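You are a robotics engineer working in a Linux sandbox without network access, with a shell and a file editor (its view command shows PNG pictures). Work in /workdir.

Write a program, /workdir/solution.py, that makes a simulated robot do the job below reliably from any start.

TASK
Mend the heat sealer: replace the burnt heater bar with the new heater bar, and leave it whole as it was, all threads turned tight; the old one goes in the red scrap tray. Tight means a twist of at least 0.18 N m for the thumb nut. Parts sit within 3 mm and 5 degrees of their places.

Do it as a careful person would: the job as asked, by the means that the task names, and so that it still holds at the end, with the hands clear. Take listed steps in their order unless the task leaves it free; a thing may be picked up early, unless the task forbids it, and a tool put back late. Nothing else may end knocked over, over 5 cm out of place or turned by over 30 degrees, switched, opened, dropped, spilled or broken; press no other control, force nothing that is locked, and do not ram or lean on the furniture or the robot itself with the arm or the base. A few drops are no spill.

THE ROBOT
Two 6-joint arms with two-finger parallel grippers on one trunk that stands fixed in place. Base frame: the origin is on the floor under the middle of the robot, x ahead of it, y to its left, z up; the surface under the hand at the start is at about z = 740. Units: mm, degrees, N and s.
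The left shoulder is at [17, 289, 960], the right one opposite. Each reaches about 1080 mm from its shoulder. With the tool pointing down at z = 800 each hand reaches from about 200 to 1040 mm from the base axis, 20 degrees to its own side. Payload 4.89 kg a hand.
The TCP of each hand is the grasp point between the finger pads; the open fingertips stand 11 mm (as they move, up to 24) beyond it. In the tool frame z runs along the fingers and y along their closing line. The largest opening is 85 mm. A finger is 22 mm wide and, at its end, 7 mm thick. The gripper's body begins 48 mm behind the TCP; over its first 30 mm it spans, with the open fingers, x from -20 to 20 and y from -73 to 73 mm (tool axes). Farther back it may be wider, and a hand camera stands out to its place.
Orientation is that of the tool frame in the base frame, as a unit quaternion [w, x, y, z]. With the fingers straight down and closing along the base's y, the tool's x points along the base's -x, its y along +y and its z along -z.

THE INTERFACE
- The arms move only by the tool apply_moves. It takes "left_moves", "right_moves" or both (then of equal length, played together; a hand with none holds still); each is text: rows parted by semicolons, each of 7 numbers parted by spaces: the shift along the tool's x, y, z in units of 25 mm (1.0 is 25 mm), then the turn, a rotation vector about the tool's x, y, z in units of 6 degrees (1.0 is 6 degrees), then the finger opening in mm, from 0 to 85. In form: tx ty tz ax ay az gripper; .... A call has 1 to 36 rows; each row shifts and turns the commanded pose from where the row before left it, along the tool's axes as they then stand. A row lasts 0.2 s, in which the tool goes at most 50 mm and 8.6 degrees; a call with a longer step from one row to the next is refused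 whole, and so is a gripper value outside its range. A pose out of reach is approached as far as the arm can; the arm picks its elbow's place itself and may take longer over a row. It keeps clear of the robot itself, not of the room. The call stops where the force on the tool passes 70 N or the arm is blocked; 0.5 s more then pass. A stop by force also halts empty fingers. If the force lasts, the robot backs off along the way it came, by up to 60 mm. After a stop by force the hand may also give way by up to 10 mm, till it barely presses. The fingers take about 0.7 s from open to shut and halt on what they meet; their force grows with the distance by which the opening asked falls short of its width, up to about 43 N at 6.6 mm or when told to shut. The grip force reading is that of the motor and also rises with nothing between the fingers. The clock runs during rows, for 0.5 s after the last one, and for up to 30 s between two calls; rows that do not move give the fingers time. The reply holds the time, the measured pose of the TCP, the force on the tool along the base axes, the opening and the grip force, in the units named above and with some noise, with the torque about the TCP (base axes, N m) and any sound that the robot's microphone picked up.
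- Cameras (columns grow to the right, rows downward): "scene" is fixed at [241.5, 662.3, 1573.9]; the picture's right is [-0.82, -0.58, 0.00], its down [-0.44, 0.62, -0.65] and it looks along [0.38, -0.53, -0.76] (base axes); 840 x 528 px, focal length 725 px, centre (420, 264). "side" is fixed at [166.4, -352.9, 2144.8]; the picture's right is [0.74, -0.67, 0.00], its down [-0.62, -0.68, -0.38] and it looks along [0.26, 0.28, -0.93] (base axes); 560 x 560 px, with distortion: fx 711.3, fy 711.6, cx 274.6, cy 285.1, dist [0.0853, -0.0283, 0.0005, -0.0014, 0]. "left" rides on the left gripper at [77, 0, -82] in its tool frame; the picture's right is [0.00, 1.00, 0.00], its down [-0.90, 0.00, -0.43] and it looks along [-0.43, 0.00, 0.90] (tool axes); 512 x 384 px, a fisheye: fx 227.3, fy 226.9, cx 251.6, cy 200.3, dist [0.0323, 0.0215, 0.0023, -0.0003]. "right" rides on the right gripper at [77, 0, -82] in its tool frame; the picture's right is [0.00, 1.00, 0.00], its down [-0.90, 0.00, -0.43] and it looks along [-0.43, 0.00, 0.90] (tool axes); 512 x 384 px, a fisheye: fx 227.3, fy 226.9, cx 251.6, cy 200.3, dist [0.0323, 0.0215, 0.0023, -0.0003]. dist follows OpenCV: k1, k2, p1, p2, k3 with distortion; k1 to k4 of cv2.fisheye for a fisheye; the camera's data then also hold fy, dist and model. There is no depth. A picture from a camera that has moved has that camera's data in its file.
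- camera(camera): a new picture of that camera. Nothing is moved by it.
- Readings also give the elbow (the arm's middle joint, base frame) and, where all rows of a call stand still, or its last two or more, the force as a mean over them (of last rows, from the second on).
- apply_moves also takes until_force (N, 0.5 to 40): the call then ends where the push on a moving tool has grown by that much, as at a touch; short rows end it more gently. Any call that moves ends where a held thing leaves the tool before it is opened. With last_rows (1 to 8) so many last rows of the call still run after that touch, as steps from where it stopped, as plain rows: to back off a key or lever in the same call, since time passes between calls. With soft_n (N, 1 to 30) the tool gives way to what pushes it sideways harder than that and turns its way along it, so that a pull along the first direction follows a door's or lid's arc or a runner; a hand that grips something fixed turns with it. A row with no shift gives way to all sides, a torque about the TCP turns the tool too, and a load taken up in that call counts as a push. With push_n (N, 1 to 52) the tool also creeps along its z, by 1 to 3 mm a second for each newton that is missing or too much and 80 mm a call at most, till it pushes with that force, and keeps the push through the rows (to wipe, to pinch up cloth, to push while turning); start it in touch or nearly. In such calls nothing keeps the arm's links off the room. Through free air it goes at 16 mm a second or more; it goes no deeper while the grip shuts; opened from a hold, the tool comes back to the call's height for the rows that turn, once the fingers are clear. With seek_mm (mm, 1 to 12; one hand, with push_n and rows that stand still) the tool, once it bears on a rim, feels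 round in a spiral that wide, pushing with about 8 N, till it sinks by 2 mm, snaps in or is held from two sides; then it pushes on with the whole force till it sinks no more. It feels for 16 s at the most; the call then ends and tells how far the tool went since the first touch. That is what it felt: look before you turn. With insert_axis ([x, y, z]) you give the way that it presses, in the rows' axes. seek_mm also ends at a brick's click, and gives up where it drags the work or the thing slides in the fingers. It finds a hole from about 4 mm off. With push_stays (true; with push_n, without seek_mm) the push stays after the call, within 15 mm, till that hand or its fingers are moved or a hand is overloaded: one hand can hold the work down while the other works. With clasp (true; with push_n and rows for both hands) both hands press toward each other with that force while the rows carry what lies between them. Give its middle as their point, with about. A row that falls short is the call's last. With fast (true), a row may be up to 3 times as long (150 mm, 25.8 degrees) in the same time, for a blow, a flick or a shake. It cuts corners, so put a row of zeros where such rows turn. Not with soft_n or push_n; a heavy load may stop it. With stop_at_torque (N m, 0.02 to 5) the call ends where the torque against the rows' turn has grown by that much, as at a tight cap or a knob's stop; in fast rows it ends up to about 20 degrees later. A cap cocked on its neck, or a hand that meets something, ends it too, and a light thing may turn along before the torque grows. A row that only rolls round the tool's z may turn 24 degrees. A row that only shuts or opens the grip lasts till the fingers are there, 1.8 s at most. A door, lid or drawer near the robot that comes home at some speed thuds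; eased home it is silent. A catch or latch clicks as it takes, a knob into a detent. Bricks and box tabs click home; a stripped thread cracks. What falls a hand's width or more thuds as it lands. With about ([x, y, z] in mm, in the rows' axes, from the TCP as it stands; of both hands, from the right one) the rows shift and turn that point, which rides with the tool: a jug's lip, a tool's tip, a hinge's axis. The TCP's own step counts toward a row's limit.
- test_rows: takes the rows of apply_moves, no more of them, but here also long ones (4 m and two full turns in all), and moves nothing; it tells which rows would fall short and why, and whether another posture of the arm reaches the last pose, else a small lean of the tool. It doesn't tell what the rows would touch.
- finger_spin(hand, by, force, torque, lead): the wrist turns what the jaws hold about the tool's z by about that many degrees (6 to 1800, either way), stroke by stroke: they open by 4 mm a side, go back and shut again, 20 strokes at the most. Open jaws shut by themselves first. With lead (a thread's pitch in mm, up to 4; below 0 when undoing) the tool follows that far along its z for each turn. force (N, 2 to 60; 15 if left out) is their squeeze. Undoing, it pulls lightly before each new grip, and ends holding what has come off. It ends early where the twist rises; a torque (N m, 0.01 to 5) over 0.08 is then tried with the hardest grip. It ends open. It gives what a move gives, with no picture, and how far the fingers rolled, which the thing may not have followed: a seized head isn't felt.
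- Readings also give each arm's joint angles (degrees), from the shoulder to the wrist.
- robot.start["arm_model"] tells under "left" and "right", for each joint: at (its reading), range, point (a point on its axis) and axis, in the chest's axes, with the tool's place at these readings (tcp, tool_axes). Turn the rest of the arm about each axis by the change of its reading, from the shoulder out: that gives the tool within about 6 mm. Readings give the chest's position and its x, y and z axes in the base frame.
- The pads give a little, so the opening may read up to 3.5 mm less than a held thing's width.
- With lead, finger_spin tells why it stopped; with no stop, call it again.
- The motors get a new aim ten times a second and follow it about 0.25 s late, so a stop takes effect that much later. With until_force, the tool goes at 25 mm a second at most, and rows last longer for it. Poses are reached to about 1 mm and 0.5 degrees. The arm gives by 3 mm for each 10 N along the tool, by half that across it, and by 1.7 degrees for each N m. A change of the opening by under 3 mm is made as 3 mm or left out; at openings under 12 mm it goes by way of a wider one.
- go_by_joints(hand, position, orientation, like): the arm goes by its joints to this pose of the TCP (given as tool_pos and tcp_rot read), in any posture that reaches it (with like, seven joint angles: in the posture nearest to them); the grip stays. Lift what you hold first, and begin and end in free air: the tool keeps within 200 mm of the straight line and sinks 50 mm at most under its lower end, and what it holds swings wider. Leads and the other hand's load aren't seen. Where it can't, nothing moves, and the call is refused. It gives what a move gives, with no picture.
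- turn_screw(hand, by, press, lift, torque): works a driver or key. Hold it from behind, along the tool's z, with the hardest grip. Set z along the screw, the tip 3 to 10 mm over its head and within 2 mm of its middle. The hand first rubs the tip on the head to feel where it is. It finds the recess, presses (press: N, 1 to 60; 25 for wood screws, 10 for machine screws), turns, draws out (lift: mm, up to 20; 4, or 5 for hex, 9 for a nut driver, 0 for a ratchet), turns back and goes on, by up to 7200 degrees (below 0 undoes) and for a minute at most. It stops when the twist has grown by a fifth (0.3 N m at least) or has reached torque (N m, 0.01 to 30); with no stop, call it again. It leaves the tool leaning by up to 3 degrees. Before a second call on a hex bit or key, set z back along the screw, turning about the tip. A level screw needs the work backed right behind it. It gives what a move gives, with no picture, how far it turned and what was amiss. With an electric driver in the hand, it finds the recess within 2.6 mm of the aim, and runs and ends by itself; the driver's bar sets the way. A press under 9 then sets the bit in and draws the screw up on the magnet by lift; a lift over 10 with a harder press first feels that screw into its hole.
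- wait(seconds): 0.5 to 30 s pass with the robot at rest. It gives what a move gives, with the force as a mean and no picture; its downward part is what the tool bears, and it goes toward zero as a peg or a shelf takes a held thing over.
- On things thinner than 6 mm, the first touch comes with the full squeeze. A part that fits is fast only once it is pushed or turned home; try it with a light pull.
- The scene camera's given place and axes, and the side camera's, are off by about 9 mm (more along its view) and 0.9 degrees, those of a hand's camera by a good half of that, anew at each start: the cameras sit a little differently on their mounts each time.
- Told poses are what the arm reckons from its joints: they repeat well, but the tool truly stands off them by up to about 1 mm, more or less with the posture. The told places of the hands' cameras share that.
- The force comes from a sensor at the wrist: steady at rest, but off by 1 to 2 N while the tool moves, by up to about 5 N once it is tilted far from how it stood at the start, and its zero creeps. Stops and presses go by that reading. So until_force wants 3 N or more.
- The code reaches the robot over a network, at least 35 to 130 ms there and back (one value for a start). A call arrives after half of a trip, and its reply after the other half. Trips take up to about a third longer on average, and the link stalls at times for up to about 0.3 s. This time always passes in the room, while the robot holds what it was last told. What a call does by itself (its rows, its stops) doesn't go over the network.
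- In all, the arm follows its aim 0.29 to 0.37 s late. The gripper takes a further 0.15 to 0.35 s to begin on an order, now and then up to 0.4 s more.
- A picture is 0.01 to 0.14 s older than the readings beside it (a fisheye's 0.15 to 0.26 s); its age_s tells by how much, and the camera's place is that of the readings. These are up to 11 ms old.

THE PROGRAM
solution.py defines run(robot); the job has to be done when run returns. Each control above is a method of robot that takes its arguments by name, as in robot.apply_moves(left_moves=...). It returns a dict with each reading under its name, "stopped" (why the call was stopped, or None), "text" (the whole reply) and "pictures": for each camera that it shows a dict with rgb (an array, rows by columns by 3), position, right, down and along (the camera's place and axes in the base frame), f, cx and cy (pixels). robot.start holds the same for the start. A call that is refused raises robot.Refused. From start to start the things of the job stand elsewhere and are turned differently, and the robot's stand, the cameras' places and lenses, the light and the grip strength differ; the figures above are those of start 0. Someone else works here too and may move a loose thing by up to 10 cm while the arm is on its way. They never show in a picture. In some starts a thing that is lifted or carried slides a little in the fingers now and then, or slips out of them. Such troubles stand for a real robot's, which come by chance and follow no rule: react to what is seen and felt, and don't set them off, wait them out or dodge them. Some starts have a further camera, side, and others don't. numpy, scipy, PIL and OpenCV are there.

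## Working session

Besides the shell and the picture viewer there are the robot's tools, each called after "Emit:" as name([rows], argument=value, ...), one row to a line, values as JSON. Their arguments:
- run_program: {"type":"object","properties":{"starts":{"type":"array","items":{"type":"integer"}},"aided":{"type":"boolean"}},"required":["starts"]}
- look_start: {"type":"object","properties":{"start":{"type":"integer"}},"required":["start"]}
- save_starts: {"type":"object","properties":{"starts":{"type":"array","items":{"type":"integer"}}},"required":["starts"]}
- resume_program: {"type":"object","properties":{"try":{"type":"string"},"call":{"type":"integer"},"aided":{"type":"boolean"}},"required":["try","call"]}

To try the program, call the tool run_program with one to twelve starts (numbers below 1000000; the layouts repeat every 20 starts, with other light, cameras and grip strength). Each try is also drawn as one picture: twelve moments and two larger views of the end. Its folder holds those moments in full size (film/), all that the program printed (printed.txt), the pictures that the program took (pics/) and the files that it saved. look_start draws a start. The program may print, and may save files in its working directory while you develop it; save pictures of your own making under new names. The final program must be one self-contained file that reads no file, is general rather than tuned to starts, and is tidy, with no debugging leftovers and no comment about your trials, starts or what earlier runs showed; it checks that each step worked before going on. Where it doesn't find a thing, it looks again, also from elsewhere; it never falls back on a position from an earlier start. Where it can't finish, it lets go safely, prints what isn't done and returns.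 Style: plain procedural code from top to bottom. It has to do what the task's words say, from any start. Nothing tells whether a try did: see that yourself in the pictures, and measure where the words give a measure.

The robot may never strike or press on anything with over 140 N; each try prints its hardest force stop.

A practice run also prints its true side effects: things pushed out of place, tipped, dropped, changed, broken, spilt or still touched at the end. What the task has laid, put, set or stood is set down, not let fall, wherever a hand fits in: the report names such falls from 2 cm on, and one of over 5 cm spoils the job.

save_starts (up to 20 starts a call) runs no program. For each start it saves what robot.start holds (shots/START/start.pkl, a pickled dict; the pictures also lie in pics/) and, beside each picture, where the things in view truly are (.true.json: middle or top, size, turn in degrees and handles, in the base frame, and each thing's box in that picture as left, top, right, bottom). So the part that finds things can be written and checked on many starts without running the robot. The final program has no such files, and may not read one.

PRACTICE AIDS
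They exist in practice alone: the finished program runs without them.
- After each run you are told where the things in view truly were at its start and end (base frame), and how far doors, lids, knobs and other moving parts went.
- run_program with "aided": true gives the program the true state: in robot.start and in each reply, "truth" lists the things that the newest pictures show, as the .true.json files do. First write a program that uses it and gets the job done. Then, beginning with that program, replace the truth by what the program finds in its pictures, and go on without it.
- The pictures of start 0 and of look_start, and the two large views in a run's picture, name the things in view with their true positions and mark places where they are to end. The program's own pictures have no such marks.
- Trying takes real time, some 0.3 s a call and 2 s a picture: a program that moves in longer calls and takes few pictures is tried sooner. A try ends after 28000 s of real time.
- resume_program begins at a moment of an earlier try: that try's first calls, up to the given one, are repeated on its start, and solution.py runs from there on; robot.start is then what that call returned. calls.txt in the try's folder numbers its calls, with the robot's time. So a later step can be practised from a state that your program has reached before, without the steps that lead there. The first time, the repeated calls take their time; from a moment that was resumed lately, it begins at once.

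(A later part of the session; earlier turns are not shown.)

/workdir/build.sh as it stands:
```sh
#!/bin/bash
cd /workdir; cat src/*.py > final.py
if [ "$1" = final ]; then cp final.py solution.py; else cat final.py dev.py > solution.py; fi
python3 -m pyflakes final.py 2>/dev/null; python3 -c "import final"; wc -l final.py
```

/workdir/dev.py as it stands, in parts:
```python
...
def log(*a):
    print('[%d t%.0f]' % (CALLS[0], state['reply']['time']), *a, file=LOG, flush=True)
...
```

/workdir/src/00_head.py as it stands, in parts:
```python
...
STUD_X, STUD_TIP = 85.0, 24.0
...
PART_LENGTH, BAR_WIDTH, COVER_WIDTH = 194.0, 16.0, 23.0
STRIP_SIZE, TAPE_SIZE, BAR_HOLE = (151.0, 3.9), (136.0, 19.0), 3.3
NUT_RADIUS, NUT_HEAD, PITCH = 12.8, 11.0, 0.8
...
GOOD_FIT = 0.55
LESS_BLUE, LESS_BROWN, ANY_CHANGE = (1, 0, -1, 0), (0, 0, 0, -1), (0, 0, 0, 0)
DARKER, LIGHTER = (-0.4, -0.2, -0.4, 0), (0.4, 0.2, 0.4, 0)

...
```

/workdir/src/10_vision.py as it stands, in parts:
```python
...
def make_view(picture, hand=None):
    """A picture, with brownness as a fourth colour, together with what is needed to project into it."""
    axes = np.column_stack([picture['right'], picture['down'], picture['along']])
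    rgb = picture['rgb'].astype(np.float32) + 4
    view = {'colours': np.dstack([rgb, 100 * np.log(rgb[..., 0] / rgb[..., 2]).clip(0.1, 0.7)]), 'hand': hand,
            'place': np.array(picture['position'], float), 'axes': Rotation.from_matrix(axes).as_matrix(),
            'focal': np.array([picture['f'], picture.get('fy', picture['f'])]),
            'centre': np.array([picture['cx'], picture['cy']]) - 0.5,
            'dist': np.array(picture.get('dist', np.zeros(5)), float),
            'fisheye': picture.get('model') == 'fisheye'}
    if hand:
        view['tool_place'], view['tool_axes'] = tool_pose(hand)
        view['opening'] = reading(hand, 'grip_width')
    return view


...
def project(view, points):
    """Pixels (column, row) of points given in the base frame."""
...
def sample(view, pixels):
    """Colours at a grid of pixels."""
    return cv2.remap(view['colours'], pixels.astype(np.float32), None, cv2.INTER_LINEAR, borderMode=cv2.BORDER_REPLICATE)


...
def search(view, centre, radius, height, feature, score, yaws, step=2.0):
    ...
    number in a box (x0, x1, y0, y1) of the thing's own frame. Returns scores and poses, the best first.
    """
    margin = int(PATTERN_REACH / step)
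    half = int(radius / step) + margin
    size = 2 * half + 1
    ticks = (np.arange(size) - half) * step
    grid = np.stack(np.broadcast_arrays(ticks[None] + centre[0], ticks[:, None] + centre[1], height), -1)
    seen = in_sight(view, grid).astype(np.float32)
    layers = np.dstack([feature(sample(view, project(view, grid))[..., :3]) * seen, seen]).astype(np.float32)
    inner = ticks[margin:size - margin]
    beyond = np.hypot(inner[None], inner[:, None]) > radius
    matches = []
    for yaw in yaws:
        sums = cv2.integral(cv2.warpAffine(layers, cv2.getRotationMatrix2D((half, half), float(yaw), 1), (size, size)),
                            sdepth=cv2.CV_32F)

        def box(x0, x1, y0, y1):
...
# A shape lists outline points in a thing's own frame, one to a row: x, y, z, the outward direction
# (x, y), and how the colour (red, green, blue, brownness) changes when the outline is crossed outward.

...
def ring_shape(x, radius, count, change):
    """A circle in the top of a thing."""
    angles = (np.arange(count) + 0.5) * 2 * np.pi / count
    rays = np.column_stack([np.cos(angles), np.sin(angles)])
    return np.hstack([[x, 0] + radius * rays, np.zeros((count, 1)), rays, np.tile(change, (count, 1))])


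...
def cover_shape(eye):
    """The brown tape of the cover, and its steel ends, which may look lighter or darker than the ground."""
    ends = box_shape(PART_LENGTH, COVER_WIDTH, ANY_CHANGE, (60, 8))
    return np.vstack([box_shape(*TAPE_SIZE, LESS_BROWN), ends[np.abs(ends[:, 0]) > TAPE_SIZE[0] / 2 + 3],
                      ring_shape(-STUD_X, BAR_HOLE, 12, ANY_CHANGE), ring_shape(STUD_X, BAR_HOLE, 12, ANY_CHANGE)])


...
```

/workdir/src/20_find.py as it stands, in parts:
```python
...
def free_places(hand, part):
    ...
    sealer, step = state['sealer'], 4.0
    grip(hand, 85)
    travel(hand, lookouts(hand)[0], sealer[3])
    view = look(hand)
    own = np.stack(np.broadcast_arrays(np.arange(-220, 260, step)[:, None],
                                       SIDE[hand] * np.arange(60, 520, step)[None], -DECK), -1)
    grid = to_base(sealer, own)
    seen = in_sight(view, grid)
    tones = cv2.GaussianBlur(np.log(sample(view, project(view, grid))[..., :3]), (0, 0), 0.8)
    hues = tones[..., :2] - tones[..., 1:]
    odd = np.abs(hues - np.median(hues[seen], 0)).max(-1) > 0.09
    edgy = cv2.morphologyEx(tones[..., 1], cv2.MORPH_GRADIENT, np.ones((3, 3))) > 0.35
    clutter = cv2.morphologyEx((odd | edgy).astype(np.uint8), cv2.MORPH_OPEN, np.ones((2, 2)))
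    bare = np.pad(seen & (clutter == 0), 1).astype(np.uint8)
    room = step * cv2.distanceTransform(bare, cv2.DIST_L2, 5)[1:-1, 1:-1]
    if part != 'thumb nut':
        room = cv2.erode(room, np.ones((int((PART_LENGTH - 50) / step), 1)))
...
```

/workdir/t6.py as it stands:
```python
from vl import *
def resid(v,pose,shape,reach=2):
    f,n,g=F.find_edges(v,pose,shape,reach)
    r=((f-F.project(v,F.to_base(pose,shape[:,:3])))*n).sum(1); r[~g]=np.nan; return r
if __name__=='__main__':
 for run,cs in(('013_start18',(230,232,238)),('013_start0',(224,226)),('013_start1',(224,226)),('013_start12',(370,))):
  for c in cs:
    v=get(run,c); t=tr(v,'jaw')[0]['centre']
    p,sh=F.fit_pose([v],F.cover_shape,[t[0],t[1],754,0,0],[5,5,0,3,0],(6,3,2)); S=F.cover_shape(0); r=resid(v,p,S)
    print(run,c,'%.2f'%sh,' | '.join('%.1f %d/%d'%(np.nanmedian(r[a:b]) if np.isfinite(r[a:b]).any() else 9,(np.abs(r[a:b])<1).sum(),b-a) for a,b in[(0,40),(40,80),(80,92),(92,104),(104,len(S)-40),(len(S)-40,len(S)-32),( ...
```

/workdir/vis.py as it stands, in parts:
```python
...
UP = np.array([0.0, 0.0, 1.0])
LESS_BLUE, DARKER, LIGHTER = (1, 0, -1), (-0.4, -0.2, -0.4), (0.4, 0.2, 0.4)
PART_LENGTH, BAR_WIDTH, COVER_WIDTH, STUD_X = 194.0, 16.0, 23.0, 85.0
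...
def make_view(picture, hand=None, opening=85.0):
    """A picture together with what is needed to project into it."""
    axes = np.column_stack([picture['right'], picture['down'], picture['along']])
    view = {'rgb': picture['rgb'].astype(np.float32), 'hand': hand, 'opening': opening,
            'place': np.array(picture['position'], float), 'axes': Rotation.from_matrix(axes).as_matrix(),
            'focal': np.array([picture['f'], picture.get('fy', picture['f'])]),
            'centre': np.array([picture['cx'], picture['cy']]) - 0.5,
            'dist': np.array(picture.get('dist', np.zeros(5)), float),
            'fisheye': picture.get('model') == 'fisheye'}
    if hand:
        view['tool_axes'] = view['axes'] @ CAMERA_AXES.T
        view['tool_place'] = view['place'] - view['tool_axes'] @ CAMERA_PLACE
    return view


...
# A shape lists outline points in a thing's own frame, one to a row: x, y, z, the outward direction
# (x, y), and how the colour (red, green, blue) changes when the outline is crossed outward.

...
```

View /workdir/tmp/a.png

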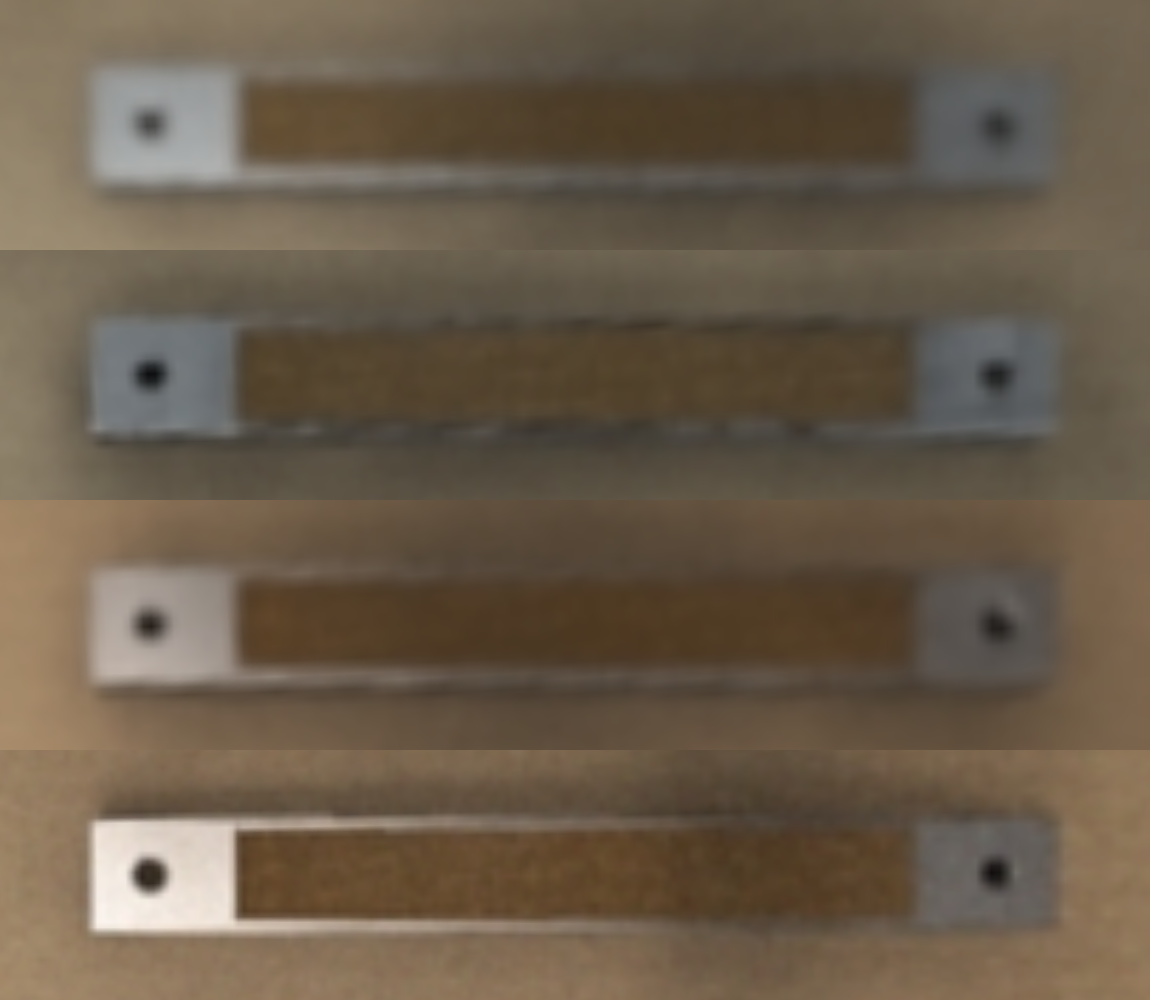

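```bash
cd /workdir && python3 - <<'E'
import re
p='src/10_vision.py'; s=open(p).read()
s=s.replace('''"""A picture, with brownness as a fourth colour, together with what is needed to project into it."""''','''"""A picture together with what is needed to project into it."""''')
s=s.replace('''    rgb = picture['rgb'].astype(np.float32) + 4
    view = {'colours': np.dstack([rgb, 100 * np.log(rgb[..., 0] / rgb[..., 2]).clip(0.1, 0.7)]), 'hand': hand,''','''    view = {'colours': picture['rgb'].astype(np.float32) + 4, 'hand': hand,''')
s=s.replace("feature(sample(view, project(view, grid))[..., :3])","feature(sample(view, project(view, grid)))")
s=s.replace("(red, green, blue, brownness)","(red, green, blue)")
s=s.replace("ring_shape(-STUD_X, BAR_HOLE, 12, ANY_CHANGE), ring_shape(STUD_X, BAR_HOLE, 12, ANY_CHANGE)","ring_shape(-STUD_X, COVER_HOLE, 12, ANY_CHANGE), ring_shape(STUD_X, COVER_HOLE, 12, ANY_CHANGE)")
open(p,'w').write(s)
p='src/20_find.py'; s=open(p).read()
s=s.replace("np.log(sample(view, project(view, grid))[..., :3])","np.log(sample(view, project(view, grid)))")
open(p,'w').write(s)
p='src/00_head.py'; s=open(p).read()
s=s.replace("LESS_BLUE, LESS_BROWN, ANY_CHANGE = (1, 0, -1, 0), (0, 0, 0, -1), (0, 0, 0, 0)","LESS_BLUE, LESS_BROWN, ANY_CHANGE = (1, 0, -1), (-0.6, 0, 1), (0, 0, 0)")
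s=s.replace("(-0.4, -0.2, -0.4, 0), (0.4, 0.2, 0.4, 0)","(-0.4, -0.2, -0.4), (0.4, 0.2, 0.4)")
s=s.replace("STRIP_SIZE, TAPE_SIZE, BAR_HOLE = (151.0, 3.9), (136.0, 19.0), 3.3","STRIP_SIZE, TAPE_SIZE, BAR_HOLE, COVER_HOLE = (151.0, 3.9), (136.0, 19.0), 3.3, 3.0")
open(p,'w').write(s)
E
./build.sh; python3 t6.py; sed -i 's/(-0.6, 0, 1)/(-0.3, 0, 1)/' src/00_head.py; ./build.sh; python3 t6.py;  sed -i 's/(-0.3, 0, 1)/(-0.9, 0, 1)/' src/00_head.py; ./build.sh; python3 t6.py
```

```text
1043 final.py
013_start18 230 0.73 -0.7 40/40 | -1.1 9/40 | -0.4 12/12 | -0.1 12/12 | -0.1 31/32 | -0.1 8/8 | -0.2 8/8 | -0.3 12/12 | -0.3 12/12
013_start18 232 0.68 -0.6 40/40 | -1.1 4/40 | -0.4 12/12 | -0.2 12/12 | -0.1 30/32 | -0.3 8/8 | -0.5 6/8 | -0.3 12/12 | 0.0 12/12
013_start18 238 0.59 -1.4 0/40 | -0.6 34/40 | 9.0 0/12 | -0.1 12/12 | -0.1 16/32 | 9.0 0/8 | -0.0 8/8 | 9.0 0/12 | -0.2 12/12
013_start0 224 0.89 -0.4 40/40 | -0.6 38/40 | -0.5 12/12 | 0.1 12/12 | -0.3 21/32 | 0.3 8/8 | -0.5 8/8 | -0.0 12/12 | -0.4 12/12
013_start0 226 1.00 -0.2 40/40 | -0.4 40/40 | -0.1 12/12 | -0.0 12/12 | 0.0 32/32 | -0.2 8/8 | -0.2 8/8 | -0.3 12/12 | -0.3 12/12
013_start1 224 0.92 -0.6 40/40 | -0.9 35/40 | -0.4 12/12 | -0.1 12/12 | -0.1 27/32 | 0.1 8/8 | -0.0 8/8 | -0.1 12/12 | -0.3 12/12
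013_start1 226 0.97 -0.5 40/40 | -0.9 38/40 | -0.0 12/12 | -0.0 12/12 | -0.1 31/32 | -0.2 8/8 | -0.1 8/8 | -0.2 12/12 | -0.4 10/12
013_start12 370 0.94 -0.4 40/40 | -0.8 33/40 | -0.0 12/12 | -0.0 12/12 | -0.2 31/32 | -0.3 8/8 | -0.0 8/8 | 0.3 12/12 | -0.3 11/12
1043 final.py
013_start18 230 0.79 -0.7 39/40 | -1.0 18/40 | -0.3 12/12 | -0.1 12/12 | -0.1 31/32 | -0.1 8/8 | -0.2 8/8 | -0.3 12/12 | -0.3 12/12
013_start18 232 0.72 -0.5 40/40 | -1.1 11/40 | -0.4 12/12 | -0.1 12/12 | -0.1 30/32 | -0.3 8/8 | -0.5 6/8 | -0.3 12/12 | 0.0 12/12
013_start18 238 0.59 -1.3 0/40 | -0.7 34/40 | 9.0 0/12 | -0.1 12/12 | -0.1 16/32 | 9.0 0/8 | -0.0 8/8 | 9.0 0/12 | -0.2 12/12
013_start0 224 0.89 -0.3 40/40 | -0.7 36/40 | -0.4 12/12 | 0.2 12/12 | -0.5 24/32 | 0.4 8/8 | -0.6 8/8 | -0.1 12/12 | -0.4 11/12
013_start0 226 0.97 0.4 40/40 | -0.2 36/40 | -0.1 12/12 | 0.0 12/12 | -0.0 32/32 | -0.2 8/8 | -0.2 7/8 | -0.3 12/12 | -0.2 12/12
013_start1 224 0.96 -0.6 40/40 | -0.8 40/40 | -0.3 12/12 | -0.1 12/12 | -0.1 27/32 | 0.1 8/8 | -0.0 8/8 | -0.1 12/12 | -0.3 12/12
013_start1 226 0.96 -0.5 40/40 | -0.7 40/40 | 0.0 12/12 | 0.0 12/12 | -0.1 29/32 | -0.2 8/8 | -0.1 8/8 | -0.3 12/12 | -0.7 9/12
013_start12 370 0.95 -0.4 40/40 | -0.7 35/40 | 0.0 12/12 | 0.0 12/12 | -0.2 31/32 | -0.3 8/8 | -0.0 8/8 | 0.3 12/12 | -0.3 11/12
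1043 final.py
013_start18 230 0.66 -0.6 39/40 | -1.3 1/40 | -0.6 12/12 | -0.2 12/12 | -0.1 31/32 | -0.0 8/8 | -0.2 8/8 | -0.3 12/12 | -0.3 12/12
013_start18 232 0.68 -0.7 38/40 | -1.1 5/40 | -0.6 12/12 | -0.3 12/12 | -0.1 30/32 | -0.3 8/8 | -0.4 6/8 | -0.2 12/12 | 0.0 12/12
013_start18 238 0.57 -1.5 0/40 | -0.6 32/40 | 9.0 0/12 | -0.2 12/12 | -0.1 16/32 | 9.0 0/8 | 0.0 8/8 | 9.0 0/12 | -0.2 12/12
013_start0 224 0.91 -0.3 40/40 | -0.6 39/40 | -0.6 12/12 | -0.1 12/12 | -0.4 22/32 | 0.3 8/8 | -0.5 7/8 | -0.0 12/12 | -0.3 12/12
013_start0 226 1.00 -0.5 40/40 | -0.6 40/40 | -0.2 12/12 | -0.1 12/12 | 0.0 32/32 | -0.2 8/8 | -0.2 8/8 | -0.3 12/12 | -0.2 12/12
013_start1 224 0.71 -0.5 40/40 | -1.0 9/40 | -0.6 12/12 | -0.2 12/12 | -0.1 27/32 | 0.1 8/8 | -0.0 8/8 | -0.1 12/12 | -0.3 12/12
013_start1 226 0.93 -0.7 39/40 | -0.9 34/40 | -0.2 12/12 | -0.1 12/12 | -0.1 31/32 | -0.2 8/8 | -0.1 8/8 | -0.3 12/12 | -0.4 10/12
013_start12 370 0.88 -0.4 40/40 | -0.9 26/40 | -0.1 12/12 | -0.1 12/12 | -0.2 31/32 | -0.3 8/8 | -0.0 8/8 | 0.3 12/12 | -0.3 11/12
```

```bash
cd /workdir && sed -i 's/(-0.9, 0, 1)/(-0.4, 0, 1)/; s/(136.0, 19.0)/(136.0, 18.0)/' src/00_head.py; ./build.sh; python3 t6.py
```

```text
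1043 final.py
013_start18 230 0.99 -0.4 40/40 | -0.5 40/40 | -0.3 12/12 | -0.1 12/12 | -0.1 31/32 | -0.1 8/8 | -0.2 8/8 | -0.3 12/12 | -0.3 12/12
013_start18 232 0.96 -0.4 40/40 | -0.6 40/40 | -0.4 12/12 | -0.2 12/12 | -0.1 30/32 | -0.3 8/8 | -0.5 6/8 | -0.2 12/12 | 0.0 12/12
013_start18 238 1.00 -0.6 36/40 | -0.7 36/40 | 9.0 0/12 | -0.1 12/12 | -0.1 16/32 | 9.0 0/8 | -0.0 8/8 | 9.0 0/12 | -0.2 12/12
013_start0 224 0.85 -0.0 40/40 | -0.1 33/40 | -0.4 12/12 | 0.2 12/12 | -0.4 21/32 | 0.4 8/8 | -0.5 8/8 | -0.0 12/12 | -0.5 12/12
013_start0 226 0.92 0.6 31/40 | -0.0 39/40 | -0.1 12/12 | -0.0 12/12 | 0.0 32/32 | -0.2 8/8 | -0.2 8/8 | -0.3 12/12 | -0.3 12/12
013_start1 224 0.96 -0.3 40/40 | -0.3 40/40 | -0.3 12/12 | -0.1 12/12 | -0.2 27/32 | 0.1 8/8 | -0.0 8/8 | -0.1 12/12 | -0.2 12/12
013_start1 226 0.96 -0.3 40/40 | -0.4 40/40 | 0.0 12/12 | -0.0 12/12 | -0.1 29/32 | -0.2 8/8 | -0.1 8/8 | -0.2 12/12 | -0.7 9/12
013_start12 370 0.99 -0.1 40/40 | -0.2 40/40 | -0.0 12/12 | 0.0 12/12 | -0.2 31/32 | -0.3 8/8 | -0.0 8/8 | 0.3 12/12 | -0.3 12/12
```

Emit:
run_program(starts=[2,3,4,5,6,7,8,9], aided=true)

```text
start 2: the program ran to its end; ended at 827 s after 395 calls; force stops 0; side effects: repair cover is still touched; picture: runs/014_start2/film.png
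truly, at the start (base frame, mm): new heater bar middle [602.0, -211.0, 746.0], turned 28.0 degrees; jaw cover middle [530.0, -50.0, 803.0], turned -90.0 degrees; thumb nut middle [445.0, -50.0, 818.0], turned -90.0 degrees; thumb nut middle [615.0, -50.0, 818.0], turned -90.0 degrees; red scrap tray top [540.0, 210.0, 744.0], turned -90.0 degrees; heat sealer arm middle [776.0, -50.0, 986.0], turned to 120.0 degrees (shut 0.0, open 120.0); red scrap tray middle [540.0, 210.0, 755.0], turned -90.0 degrees; returned heat sealer middle [557.0, -50.0, 801.0], turned -90.0 degrees; leaflet middle [872.0, 338.0, 873.0], turned -109.0 degrees
truly, at the end (base frame, mm): new heater bar middle [530.0, -50.0, 802.0], turned 90.0 degrees; jaw cover middle [530.0, -51.0, 849.0], turned -90.0 degrees; thumb nut middle [516.0, -190.0, 748.0], turned -149.0 degrees; thumb nut middle [445.0, -179.0, 748.0], turned -152.0 degrees; burnt heater bar middle [546.0, 208.0, 750.0], turned -88.0 degrees; red scrap tray top [540.0, 210.0, 744.0], turned -90.0 degrees; returned heat sealer middle [557.0, -50.0, 801.0], turned -90.0 degrees; heat sealer arm middle [776.0, -50.0, 986.0], turned to 120.0 degrees (shut 0.0, open 120.0); red scrap tray middle [540.0, 210.0, 755.0], turned -90.0 degrees
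truly, parts that move: heat sealer arm turns from 0 (shut) to 120 (open) degrees: 120 at the start, 120 to 120 on the way, 120 at the end
Setback: the cover has slid too far in the fingers.
Setback: the cover has slid too far in the fingers.
Setback: the cover has slid too far in the fingers.
Setback: the cover has slid too far in the fingers.
Setback: the cover has slid too far in the fingers.
Setback: the cover has slid too far in the fingers.
Not finished: 6 attempts failed.
time 827.0 calls 395

start 3: the program ran to its end; ended at 787 s after 375 calls; force stops 0; side effects: repair cover is still touched; picture: runs/014_start3/film.png
truly, at the start (base frame, mm): new heater bar middle [375.0, -281.0, 746.0], turned 180.0 degrees; jaw cover middle [430.0, -100.0, 803.0], turned -90.0 degrees; thumb nut middle [345.0, -100.0, 818.0], turned -90.0 degrees; thumb nut middle [515.0, -100.0, 818.0], turned -90.0 degrees; red scrap tray top [440.0, 160.0, 744.0], turned -90.0 degrees; heat sealer arm middle [676.0, -100.0, 986.0], turned to 120.0 degrees (shut 0.0, open 120.0); leaflet middle [728.0, 181.0, 873.0], turned -99.0 degrees; red scrap tray middle [440.0, 160.0, 755.0], turned -90.0 degrees; returned heat sealer middle [458.0, -100.0, 801.0], turned -90.0 degrees
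truly, at the end (base frame, mm): new heater bar middle [430.0, -100.0, 802.0], turned 90.0 degrees; jaw cover middle [429.0, -100.0, 846.0], turned -90.0 degrees; thumb nut middle [447.0, -229.0, 748.0], turned -149.0 degrees; thumb nut middle [451.0, -308.0, 748.0], turned -151.0 degrees; burnt heater bar middle [445.0, 158.0, 750.0], turned -92.0 degrees; red scrap tray top [440.0, 160.0, 744.0], turned -90.0 degrees; returned heat sealer middle [457.0, -100.0, 801.0], turned -90.0 degrees; heat sealer arm middle [676.0, -100.0, 986.0], turned to 120.0 degrees (shut 0.0, open 120.0); red scrap tray middle [440.0, 160.0, 755.0], turned -90.0 degrees; leaflet middle [728.0, 181.0, 873.0], turned -99.0 degrees
truly, parts that move: heat sealer arm turns from 0 (shut) to 120 (open) degrees: 120 at the start, 120 to 120 on the way, 120 at the end
Setback: the cover has slid too far in the fingers.
Setback: the cover does not sit well in the fingers.
Setback: the cover does not sit well in the fingers.
Setback: the cover slipped out of the fingers.
Setback: the cover has slid too far in the fingers.
Setback: the cover does not sit well in the fingers.
Not finished: 6 attempts failed.
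time 786.8 calls 375

start 4: the program ran to its end; ended at 793 s after 380 calls; force stops 0; side effects: none; picture: runs/014_start4/film.png
truly, at the start (base frame, mm): new heater bar middle [522.0, -211.0, 746.0], turned -118.0 degrees; jaw cover middle [530.0, -50.0, 803.0], turned -90.0 degrees; thumb nut middle [445.0, -50.0, 818.0], turned -90.0 degrees; thumb nut middle [615.0, -50.0, 818.0], turned -90.0 degrees; red scrap tray top [540.0, 210.0, 744.0], turned -90.0 degrees; heat sealer arm middle [776.0, -50.0, 986.0], turned to 120.0 degrees (shut 0.0, open 120.0); red scrap tray middle [540.0, 210.0, 755.0], turned -90.0 degrees; returned heat sealer middle [557.0, -50.0, 801.0], turned -90.0 degrees; leaflet middle [877.0, 316.0, 873.0], turned -104.0 degrees
truly, at the end (base frame, mm): new heater bar middle [529.0, -50.0, 802.0], turned -90.0 degrees; jaw cover middle [540.0, -104.0, 747.0], turned -90.0 degrees; thumb nut middle [585.0, -166.0, 748.0], turned 45.0 degrees; thumb nut middle [486.0, -270.0, 748.0], turned -149.0 degrees; burnt heater bar middle [545.0, 211.0, 750.0], turned -88.0 degrees; red scrap tray top [540.0, 210.0, 744.0], turned -90.0 degrees
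truly, parts that move: heat sealer arm turns from 0 (shut) to 120 (open) degrees: 120 at the start, 120 to 120 on the way, 120 at the end
Setback: the cover does not sit well in the fingers.
Setback: the cover does not sit well in the fingers.
Setback: the cover slipped out of the fingers.
Setback: the cover does not sit well in the fingers.
Setback: the cover slipped out of the fingers.
Setback: the cover was not found.
Not finished: 6 attempts failed.
time 792.7 calls 380

start 5: the program ran to its end; ended at 689 s after 326 calls; force stops 0; side effects: repair cover is still touched; picture: runs/014_start5/film.png
truly, at the start (base frame, mm): new heater bar middle [517.0, -137.0, 746.0], turned -56.0 degrees; jaw cover middle [530.0, 0.0, 803.0], turned -90.0 degrees; thumb nut middle [445.0, 0.0, 818.0], turned -90.0 degrees; thumb nut middle [615.0, 0.0, 818.0], turned -90.0 degrees; red scrap tray top [540.0, 260.0, 744.0], turned -90.0 degrees; leaflet middle [883.0, 229.0, 873.0], turned -87.0 degrees; returned heat sealer middle [558.0, 0.0, 801.0], turned -90.0 degrees; heat sealer arm middle [776.0, 0.0, 986.0], turned to 120.0 degrees (shut 0.0, open 120.0); red scrap tray middle [540.0, 260.0, 755.0], turned -90.0 degrees
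truly, at the end (base frame, mm): new heater bar middle [529.0, 0.0, 802.0], turned -90.0 degrees; jaw cover middle [530.0, 1.0, 848.0], turned -90.0 degrees; thumb nut middle [575.0, -192.0, 748.0], turned -152.0 degrees; thumb nut middle [434.0, -116.0, 748.0], turned -150.0 degrees; burnt heater bar middle [544.0, 260.0, 750.0], turned -92.0 degrees; red scrap tray top [540.0, 260.0, 744.0], turned -90.0 degrees; returned heat sealer middle [558.0, 0.0, 801.0], turned -90.0 degrees; heat sealer arm middle [776.0, 0.0, 986.0], turned to 120.0 degrees (shut 0.0, open 120.0); red scrap tray middle [540.0, 260.0, 755.0], turned -90.0 degrees; leaflet middle [883.0, 229.0, 873.0], turned -87.0 degrees
truly, parts that move: heat sealer arm turns from 0 (shut) to 120 (open) degrees: 120 at the start, 120 to 120 on the way, 120 at the end
Setback: the cover has slid too far in the fingers.
Setback: the cover slipped out of the fingers.
Setback: the cover has slid too far in the fingers.
Setback: the cover has slid too far in the fingers.
Setback: the cover has slid too far in the fingers.
Setback: the cover does not sit well in the fingers.
Not finished: 6 attempts failed.
time 688.5 calls 326

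start 6: the program ran to its end; ended at 958 s after 443 calls; force stops 0; side effects: repair cover is still touched; picture: runs/014_start6/film.png
truly, at the start (base frame, mm): new heater bar middle [552.0, -104.0, 746.0], turned 35.0 degrees; jaw cover middle [530.0, 50.0, 803.0], turned -90.0 degrees; thumb nut middle [445.0, 50.0, 818.0], turned -90.0 degrees; thumb nut middle [615.0, 50.0, 818.0], turned -90.0 degrees; red scrap tray top [540.0, 310.0, 744.0], turned -90.0 degrees; heat sealer arm middle [776.0, 50.0, 986.0], turned to 120.0 degrees (shut 0.0, open 120.0); returned heat sealer middle [558.0, 50.0, 801.0], turned -90.0 degrees; red scrap tray middle [540.0, 310.0, 755.0], turned -90.0 degrees; leaflet middle [868.0, 410.0, 873.0], turned -99.0 degrees
truly, at the end (base frame, mm): new heater bar middle [529.0, 50.0, 802.0], turned 90.0 degrees; jaw cover middle [529.0, 49.0, 848.0], turned -90.0 degrees; thumb nut middle [477.0, -110.0, 748.0], turned -150.0 degrees; thumb nut middle [613.0, -67.0, 748.0], turned -149.0 degrees; burnt heater bar middle [546.0, 309.0, 750.0], turned -88.0 degrees; red scrap tray top [540.0, 310.0, 744.0], turned -90.0 degrees; returned heat sealer middle [557.0, 50.0, 801.0], turned -90.0 degrees; heat sealer arm middle [776.0, 50.0, 986.0], turned to 120.0 degrees (shut 0.0, open 120.0); red scrap tray middle [540.0, 310.0, 755.0], turned -90.0 degrees
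truly, parts that move: heat sealer arm turns from 0 (shut) to 120 (open) degrees: 120 at the start, 120 to 120 on the way, 120 at the end
Setback: the cover has slid too far in the fingers.
Setback: the cover has slid too far in the fingers.
Setback: the cover has slid too far in the fingers.
Setback: the cover has slid too far in the fingers.
Setback: the cover has slid too far in the fingers.
Setback: the cover has slid too far in the fingers.
Not finished: 6 attempts failed.
time 957.6 calls 443

start 7: the program ran to its end; ended at 811 s after 380 calls; force stops 0; side effects: repair cover is still touched; picture: runs/014_start7/film.png
truly, at the start (base frame, mm): new heater bar middle [510.0, -278.0, 746.0], turned -174.0 degrees; jaw cover middle [580.0, -50.0, 803.0], turned -90.0 degrees; thumb nut middle [495.0, -50.0, 818.0], turned -90.0 degrees; thumb nut middle [665.0, -50.0, 818.0], turned -90.0 degrees; red scrap tray top [590.0, 210.0, 744.0], turned -90.0 degrees; red scrap tray middle [590.0, 210.0, 755.0], turned -90.0 degrees; returned heat sealer middle [607.0, -50.0, 801.0], turned -90.0 degrees; heat sealer arm middle [826.0, -50.0, 986.0], turned to 120.0 degrees (shut 0.0, open 120.0)
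truly, at the end (base frame, mm): new heater bar middle [580.0, -50.0, 802.0], turned -90.0 degrees; jaw cover middle [579.0, -50.0, 847.0], turned -90.0 degrees; thumb nut middle [580.0, -178.0, 748.0], turned -153.0 degrees; thumb nut middle [586.0, -258.0, 748.0], turned -151.0 degrees; burnt heater bar middle [596.0, 210.0, 750.0], turned -88.0 degrees; red scrap tray top [590.0, 210.0, 744.0], turned -90.0 degrees; returned heat sealer middle [608.0, -50.0, 801.0], turned -90.0 degrees; heat sealer arm middle [826.0, -50.0, 986.0], turned to 120.0 degrees (shut 0.0, open 120.0); red scrap tray middle [590.0, 210.0, 755.0], turned -90.0 degrees
truly, parts that move: heat sealer arm turns from 0 (shut) to 120 (open) degrees: 120 at the start, 120 to 120 on the way, 120 at the end
Setback: the cover has slid too far in the fingers.
Setback: the cover has slid too far in the fingers.
Setback: the cover does not sit well in the fingers.
Setback: the cover has slid too far in the fingers.
Setback: the cover has slid too far in the fingers.
Setback: the cover has slid too far in the fingers.
Not finished: 6 attempts failed.
time 810.7 calls 380

start 8: the program ran to its end; ended at 787 s after 379 calls; force stops 0; side effects: repair cover is still touched; picture: runs/014_start8/film.png
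truly, at the start (base frame, mm): new heater bar middle [478.0, -194.0, 746.0], turned 102.0 degrees; jaw cover middle [530.0, 0.0, 803.0], turned -90.0 degrees; thumb nut middle [445.0, 0.0, 818.0], turned -90.0 degrees; thumb nut middle [615.0, 0.0, 818.0], turned -90.0 degrees; red scrap tray top [540.0, 260.0, 744.0], turned -90.0 degrees; heat sealer arm middle [776.0, 0.0, 986.0], turned to 120.0 degrees (shut 0.0, open 120.0); red scrap tray middle [540.0, 260.0, 755.0], turned -90.0 degrees; returned heat sealer middle [558.0, 0.0, 801.0], turned -90.0 degrees; leaflet middle [834.0, 428.0, 873.0], turned -90.0 degrees
truly, at the end (base frame, mm): new heater bar middle [530.0, 0.0, 802.0], turned 90.0 degrees; jaw cover middle [530.0, -1.0, 849.0], turned -90.0 degrees; thumb nut middle [527.0, -120.0, 748.0], turned -150.0 degrees; thumb nut middle [458.0, -128.0, 748.0], turned -149.0 degrees; burnt heater bar middle [543.0, 258.0, 750.0], turned -92.0 degrees; red scrap tray top [540.0, 260.0, 744.0], turned -90.0 degrees; returned heat sealer middle [557.0, 0.0, 801.0], turned -90.0 degrees; heat sealer arm middle [776.0, 0.0, 986.0], turned to 120.0 degrees (shut 0.0, open 120.0); red scrap tray middle [540.0, 260.0, 755.0], turned -90.0 degrees
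truly, parts that move: heat sealer arm turns from 0 (shut) to 120 (open) degrees: 120 at the start, 120 to 120 on the way, 120 at the end
Setback: the cover does not sit well in the fingers.
Setback: the cover has slid too far in the fingers.
Setback: the cover does not sit well in the fingers.
Setback: the cover does not sit well in the fingers.
Setback: the cover has slid too far in the fingers.
Setback: the cover does not sit well in the fingers.
Not finished: 6 attempts failed.
time 787.0 calls 379

start 9: the program ran to its end; ended at 986 s after 485 calls; force stops 0; side effects: repair nut is still touched; picture: runs/014_start9/film.png
truly, at the start (base frame, mm): new heater bar middle [458.0, -103.0, 746.0], turned -74.0 degrees; jaw cover middle [430.0, 50.0, 803.0], turned -90.0 degrees; thumb nut middle [345.0, 50.0, 818.0], turned -90.0 degrees; thumb nut middle [515.0, 50.0, 818.0], turned -90.0 degrees; red scrap tray top [440.0, 310.0, 744.0], turned -90.0 degrees; heat sealer arm middle [676.0, 50.0, 986.0], turned to 120.0 degrees (shut 0.0, open 120.0); red scrap tray middle [440.0, 310.0, 755.0], turned -90.0 degrees; leaflet middle [785.0, 259.0, 873.0], turned -104.0 degrees; returned heat sealer middle [458.0, 50.0, 801.0], turned -90.0 degrees
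truly, at the end (base frame, mm): new heater bar middle [430.0, 50.0, 802.0], turned -90.0 degrees; jaw cover middle [430.0, 49.0, 803.0], turned -90.0 degrees; thumb nut middle [42.0, 111.0, 153.0], turned 44.0 degrees; thumb nut middle [345.0, 49.0, 818.0], turned 153.0 degrees; burnt heater bar middle [445.0, 307.0, 750.0], turned -92.0 degrees; red scrap tray top [440.0, 310.0, 744.0], turned -90.0 degrees; red scrap tray middle [440.0, 310.0, 755.0], turned -90.0 degrees
truly, parts that move: heat sealer arm turns from 0 (shut) to 120 (open) degrees: 120 at the start, 120 to 120 on the way, 120 at the end
Setback: the fingers did not close on the thumb nut.
twists [0.04 0.1  0.04 0.25 0.22 0.34 0.42]
Setback: the thumb nut was not found.
Setback: the thumb nut was not found.
Setback: the thumb nut was not found.
Setback: the thumb nut was not found.
Setback: the thumb nut was not found.
Setback: the thumb nut was not found.
Not finished: 6 attempts failed.
time 985.4 calls 485
```

```bash
cd /workdir; n=$(grep -n ">> fit_strip (right, cover" runs/014_start2/log.txt | head -1 | cut -d: -f1); sed -n "$n,+62p" runs/014_start2/log.txt | cut -c1-230
```

```text
[227 t494] >> fit_strip (right, cover, [ 490.03 -270.93  740.2 ])
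[228 t496] r n2  [529.8, -50.6, 868.1] e [ 0.1  0.1 -0.1] yaw0.3 F [-0.1, -0.5, -0.7] T [0.08, 0.0, -0.03] w 84.9  
[229 t500] r n15  [550.2, -251.0, 1015.1] e [ 0.3 -0.2 -1.1] yaw0.3 F [-0.1, 0.1, -0.4] T [0.0, 0.02, -0.02] w 84.9  
[230 t500] camera right [('new hea', [530.0, -50.0, 802.0], 90.0, 0), ('jaw cov', [491.0, -271.0, 747.0], -90.0, 0), ('thumb n', [516.0, -190.0, 748.0], -149.0, 0), ('thumb n', [445.0, -179.0, 748.0], -152.0, 0), ('burnt h', [546.
[230 t500]    free_places (right, cover) -> ([ 530.1  -346.89  740.2 ], [ 470.11 -351.01  740.2 ], [ 665.79 -194.61  740.2 ])
[230 t500] >> pick_up (right, cover, [ 490.03 -270.93  740.2 ])
[231 t501] r n2  [550.2, -251.0, 1015.1] e [0. 0. 0.] yaw0.3 F [-0.3, 0.0, -0.1] T [0.02, -0.01, -0.02] w 84.9  
[232 t503] r n9  [490.1, -271.3, 926.3] e [ 0.1 -0.4  0.1] yaw-0.1 F [-0.2, -0.7, -0.1] T [0.12, 0.0, -0.01] w 84.9  
[233 t503] camera right [('new hea', [530.0, -50.0, 802.0], 90.0, 0), ('jaw cov', [491.0, -271.0, 747.0], -90.0, 0), ('thumb n', [516.0, -190.0, 748.0], -149.0, 0), ('thumb n', [445.0, -179.0, 748.0], -152.0, 0), ('burnt h', [546.
[233 t503]    fit_pose ((view), cover_shape, [ 490.03 -272.93  754.2     0.      0.  ], (5, 5, 0, 3)) -> ([ 490.74 -271.84  754.2     0.17    0.  ], 0.97)
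[233 t503]    spot_part (view, cover, [ 490.03 -270.93  926.2 ], 130) -> [ 490.74 -271.84  754.2     0.17    0.  ]
[233 t503]    plan_grip (cover, [ 490.74 -271.84  754.2     0.17    0.  ]) -> ([ 490.74 -271.84  766.7 ], 0.17, True)
[234 t505] r n2  [490.0, -271.3, 926.3] e [-0.1  0.   0. ] yaw-0.1 F [-0.1, -0.7, -0.1] T [0.12, 0.02, -0.01] w 44.9  
[235 t507] r n8  [490.6, -272.1, 831.8] e [-0.1 -0.3  0.1] yaw0.5 F [-0.3, -0.1, -0.1] T [0.0, -0.03, 0.02] w 44.9  
[236 t507] camera right [('new hea', [530.0, -50.0, 802.0], 90.0, 0), ('jaw cov', [491.0, -271.0, 747.0], -90.0, 0), ('thumb n', [516.0, -190.0, 748.0], -149.0, 0), ('thumb n', [445.0, -179.0, 748.0], -152.0, 0), ('burnt h', [546.
[236 t507]    fit_pose ((view), cover_shape, [ 488.74 -271.84  754.2     0.      0.  ], (5, 5, 0, 3)) -> ([ 490.91 -271.77  754.2     0.16    0.  ], 0.96)
[236 t507]    spot_part (view, cover, [ 490.74 -271.84  754.2     0.17    0.  ], 120) -> [ 490.91 -271.77  754.2     0.16    0.  ]
[236 t507]    plan_grip (cover, [ 490.91 -271.77  754.2     0.16    0.  ]) -> ([ 490.91 -271.77  766.7 ], 0.16, True)
[237 t510] r n5  [490.8, -272.1, 794.7] e [-0.1 -0.3  0. ] yaw-0.0 F [-0.2, -0.2, 0.1] T [0.03, -0.01, 0.01] w 32.9  
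[238 t511] r n3  [490.8, -272.2, 790.7] e [-0.1 -0.4  0. ] yaw-0.0 F [-0.1, -0.7, 0.3] T [0.1, -0.02, -0.01] w 32.9  
[239 t513] r n8 {'until_force': 6} [490.9, -272.1, 766.4] e [ 0.  -0.2 -0.3] yaw-0.0 F [-0.3, -0.4, 0.1] T [0.08, -0.02, 0.01] w 32.9  
[240 t515] r n2  [490.9, -272.1, 766.5] e [ 0.  -0.2 -0.2] yaw-0.0 F [0.1, -0.3, 0.7] T [0.06, 0.0, 0.01] w 22.8  
[240 t515]    pick_up  -> None
[240 t515] >> seat_strip (right, cover)
[241 t520] r n23  [529.7, -50.7, 867.2] e [ 0.2  0.2 -1. ] yaw-0.0 F [-0.3, -0.4, -0.7] T [0.06, -0.05, -0.02] w 22.8  
[242 t520] camera right [('new hea', [530.0, -50.0, 802.0], 90.0, 0), ('jaw cov', [530.0, -50.0, 847.0], -90.0, 0), ('thumb n', [516.0, -190.0, 748.0], -149.0, 0), ('thumb n', [445.0, -179.0, 748.0], -152.0, 0), ('burnt h', [546.0
[242 t520]    fit_pose ((view), sealer_shape, [529.5  -50.89 796.2    0.12   0.  ], (5, 5, 0, 2)) -> ([529.55 -50.84 796.2    0.08   0.  ], 1.00)
[242 t520]    fit_pose ((view), cover_shape, [529.7 -50.7 854.7  -0.    0. ], (4, 2, 4, 1)) -> ([529.4  -51.14 854.84  -0.15  -0.61], 0.56)
[242 t520]    fit_pose ((view), cover_shape, [535.7 -50.7 854.7  -0.    0. ], (4, 2, 4, 1)) -> ([536.02 -50.73 856.33   0.28   4.49], 0.38)
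[242 t520]    fit_pose ((view), cover_shape, [523.7 -50.7 854.7  -0.    0. ], (4, 2, 4, 1)) -> ([519.39 -50.86 860.04   0.24  -2.28], 0.50)
[242 t520]    fit_pose ((view), cover_shape, [529.7 -50.7 854.7  -0.    8. ], (4, 2, 4, 1)) -> ([529.4  -50.37 854.8    0.27  -0.62], 0.51)
[242 t520]    fit_pose ((view), cover_shape, [529.7 -50.7 854.7  -0.   -8. ], (4, 2, 4, 1)) -> ([528.42 -50.87 866.66   0.1   -8.17], 0.66)
[242 t520]    fit_pose ((view), cover_shape, [542.7 -50.7 854.7  -0.    0. ], (4, 2, 4, 1)) -> ([541.6  -51.05 871.02  -0.17 -13.59], 0.14)
[242 t520]    fit_pose ((view), cover_shape, [516.7 -50.7 854.7  -0.    0. ], (4, 2, 4, 1)) -> ([516.74 -50.9  860.51   0.12  -3.53], 0.52)
[242 t520]    fit_pose ((view), cover_shape, [529.7 -50.7 854.7  -0.   16. ], (4, 2, 4, 1)) -> ([527.59 -51.18 853.34  -0.32   9.9 ], 0.41)
[242 t520]    fit_pose ((view), cover_shape, [529.7 -50.7 854.7  -0.  -16. ], (4, 2, 4, 1)) -> ([528.41 -50.87 866.7    0.09  -8.2 ], 0.66)
[242 t520]    held_pose (view, cover) -> [528.42 -50.87 866.66   0.1   -8.17]
[242 t520] >> clear_hand (right)
[242 t520] >> lay_aside (right, ([ 530.1  -346.89  740.2 ], [ 470.11 -351.01  740.2 ], [ 665.79 -194.61  740.2 ]))
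[243 t526] r n25  [530.5, -346.8, 797.6] e [0.4 0.1 0.9] yaw-0.0 F [-0.2, -0.5, -0.6] T [0.08, -0.02, 0.0] w 22.8  
[244 t528] r n6 {'until_force': 6} [530.7, -346.9, 773.7] e [ 0.2 -0.1  0. ] yaw-0.0 F [-0.1, -0.6, -0.9] T [0.09, -0.01, 0.01] w 22.8  
[245 t530] r n8 {'until_force': 5} [530.7, -346.9, 766.5] e [ 0.2 -0.1  4.8] yaw0.0 F [0.1, -0.5, 0.5] T [0.09, -0.07, 0.01] w 22.8 stopped in row 7 (right hand): the force on the tool changed by as muc 
[245 t530]    set_down (right, [ 530.1  -346.89  740.2 ], 0.08) -> -0.20
[246 t532] r n2  [530.6, -346.9, 766.5] e [-0.1  0.   0. ] yaw0.0 F [-0.1, -0.1, 0.1] T [0.02, 0.02, -0.01] w 32.0  
[247 t534] r n4  [530.3, -346.2, 801.2] e [-0.4  0.7 -0.3] yaw-0.0 F [0.1, -0.4, -0.5] T [0.07, 0.04, -0.03] w 32.0  
[247 t534]    lay_aside  -> [ 530.1  -346.89  740.2 ]
[248 t535] r n2  [530.4, -346.2, 801.2] e [0.1 0.  0. ] yaw-0.0 F [0.0, -0.8, -0.6] T [0.12, 0.03, -0.03] w 40.0  
[248 t535]    clear_hand  -> None
[248 t535] >> fit_strip (right, cover, [ 490.03 -270.93  740.2 ])
[249 t537] r n2  [530.3, -346.2, 801.1] e [ 0.   0.  -0.1] yaw-0.0 F [-0.2, -0.6, -0.6] T [0.1, 0.01, -0.03] w 85.1  
[250 t540] r n14  [548.7, -251.1, 1016.9] e [-1.1 -0.3  0.7] yaw-0.0 F [-0.3, -1.1, 0.1] T [0.15, -0.03, -0.02] w 85.1  
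[251 t540] camera right [('new hea', [530.0, -50.0, 802.0], 90.0, 0), ('jaw cov', [531.0, -346.0, 747.0], -90.0, 0), ('thumb n', [516.0, -190.0, 748.0], -149.0, 0), ('thumb n', [445.0, -179.0, 748.0], -152.0, 0), ('burnt h', [546.
[251 t540]    free_places (right, cover) -> ([ 529.87 -270.84  740.2 ], [ 469.87 -270.92  740.2 ], [ 593.87 -270.75  740.2 ])
[251 t540] >> pick_up (right, cover, [ 490.03 -270.93  740.2 ])
[252 t541] r n2  [548.7, -251.1, 1016.9] e [0. 0. 0.] yaw-0.0 F [-0.3, -1.0, 0.2] T [0.13, -0.03, -0.03] w 85.1  
[253 t544] r n9  [490.4, -271.4, 926.4] e [ 0.4 -0.5  0.2] yaw-0.0 F [-0.1, -0.4, -0.1] T [0.08, 0.01, 0.0] w 85.1  
[254 t544] camera right [('new hea', [530.0, -50.0, 802.0], 90.0, 0), ('jaw cov', [531.0, -346.0, 747.0], -90.0, 0), ('thumb n', [516.0, -190.0, 748.0], -149.0, 0), ('thumb n', [445.0, -179.0, 748.0], -152.0, 0), ('burnt h', [546.
[254 t544]    fit_pose ((view), cover_shape, [ 530.03 -346.93  754.2     0.      0.  ], (5, 5, 0, 3)) -> ([ 530.93 -347.21  754.2    -0.04    0.  ], 0.92)
[254 t544]    spot_part (view, cover, [ 490.03 -270.93  926.2 ], 130) -> [ 530.93 -347.21  754.2    -0.04    0.  ]
[254 t544]    plan_grip (cover, [ 530.93 -347.21  754.2    -0.04    0.  ]) -> ([ 530.93 -347.21  766.7 ], -0.04, True)
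[255 t546] r n2  [490.4, -271.5, 926.5] e [ 0.  -0.1  0.1] yaw-0.0 F [-0.4, -0.6, 0.0] T [0.1, -0.02, 0.0] w 45.3  
[256 t548] r n10  [531.1, -346.7, 830.5] e [ 0.2  0.5 -1.2] yaw-0.0 F [-0.1, -0.5, 0.2] T [0.08, 0.01, -0.01] w 45.3  
[257 t548] camera right [('new hea', [530.0, -50.0, 802.0], 90.0, 0), ('jaw cov', [531.0, -346.0, 747.0], -90.0, 0), ('thumb n', [516.0, -190.0, 748.0], -149.0, 0), ('thumb n', [445.0, -179.0, 748.0], -152.0, 0), ('burnt h', [546.
```

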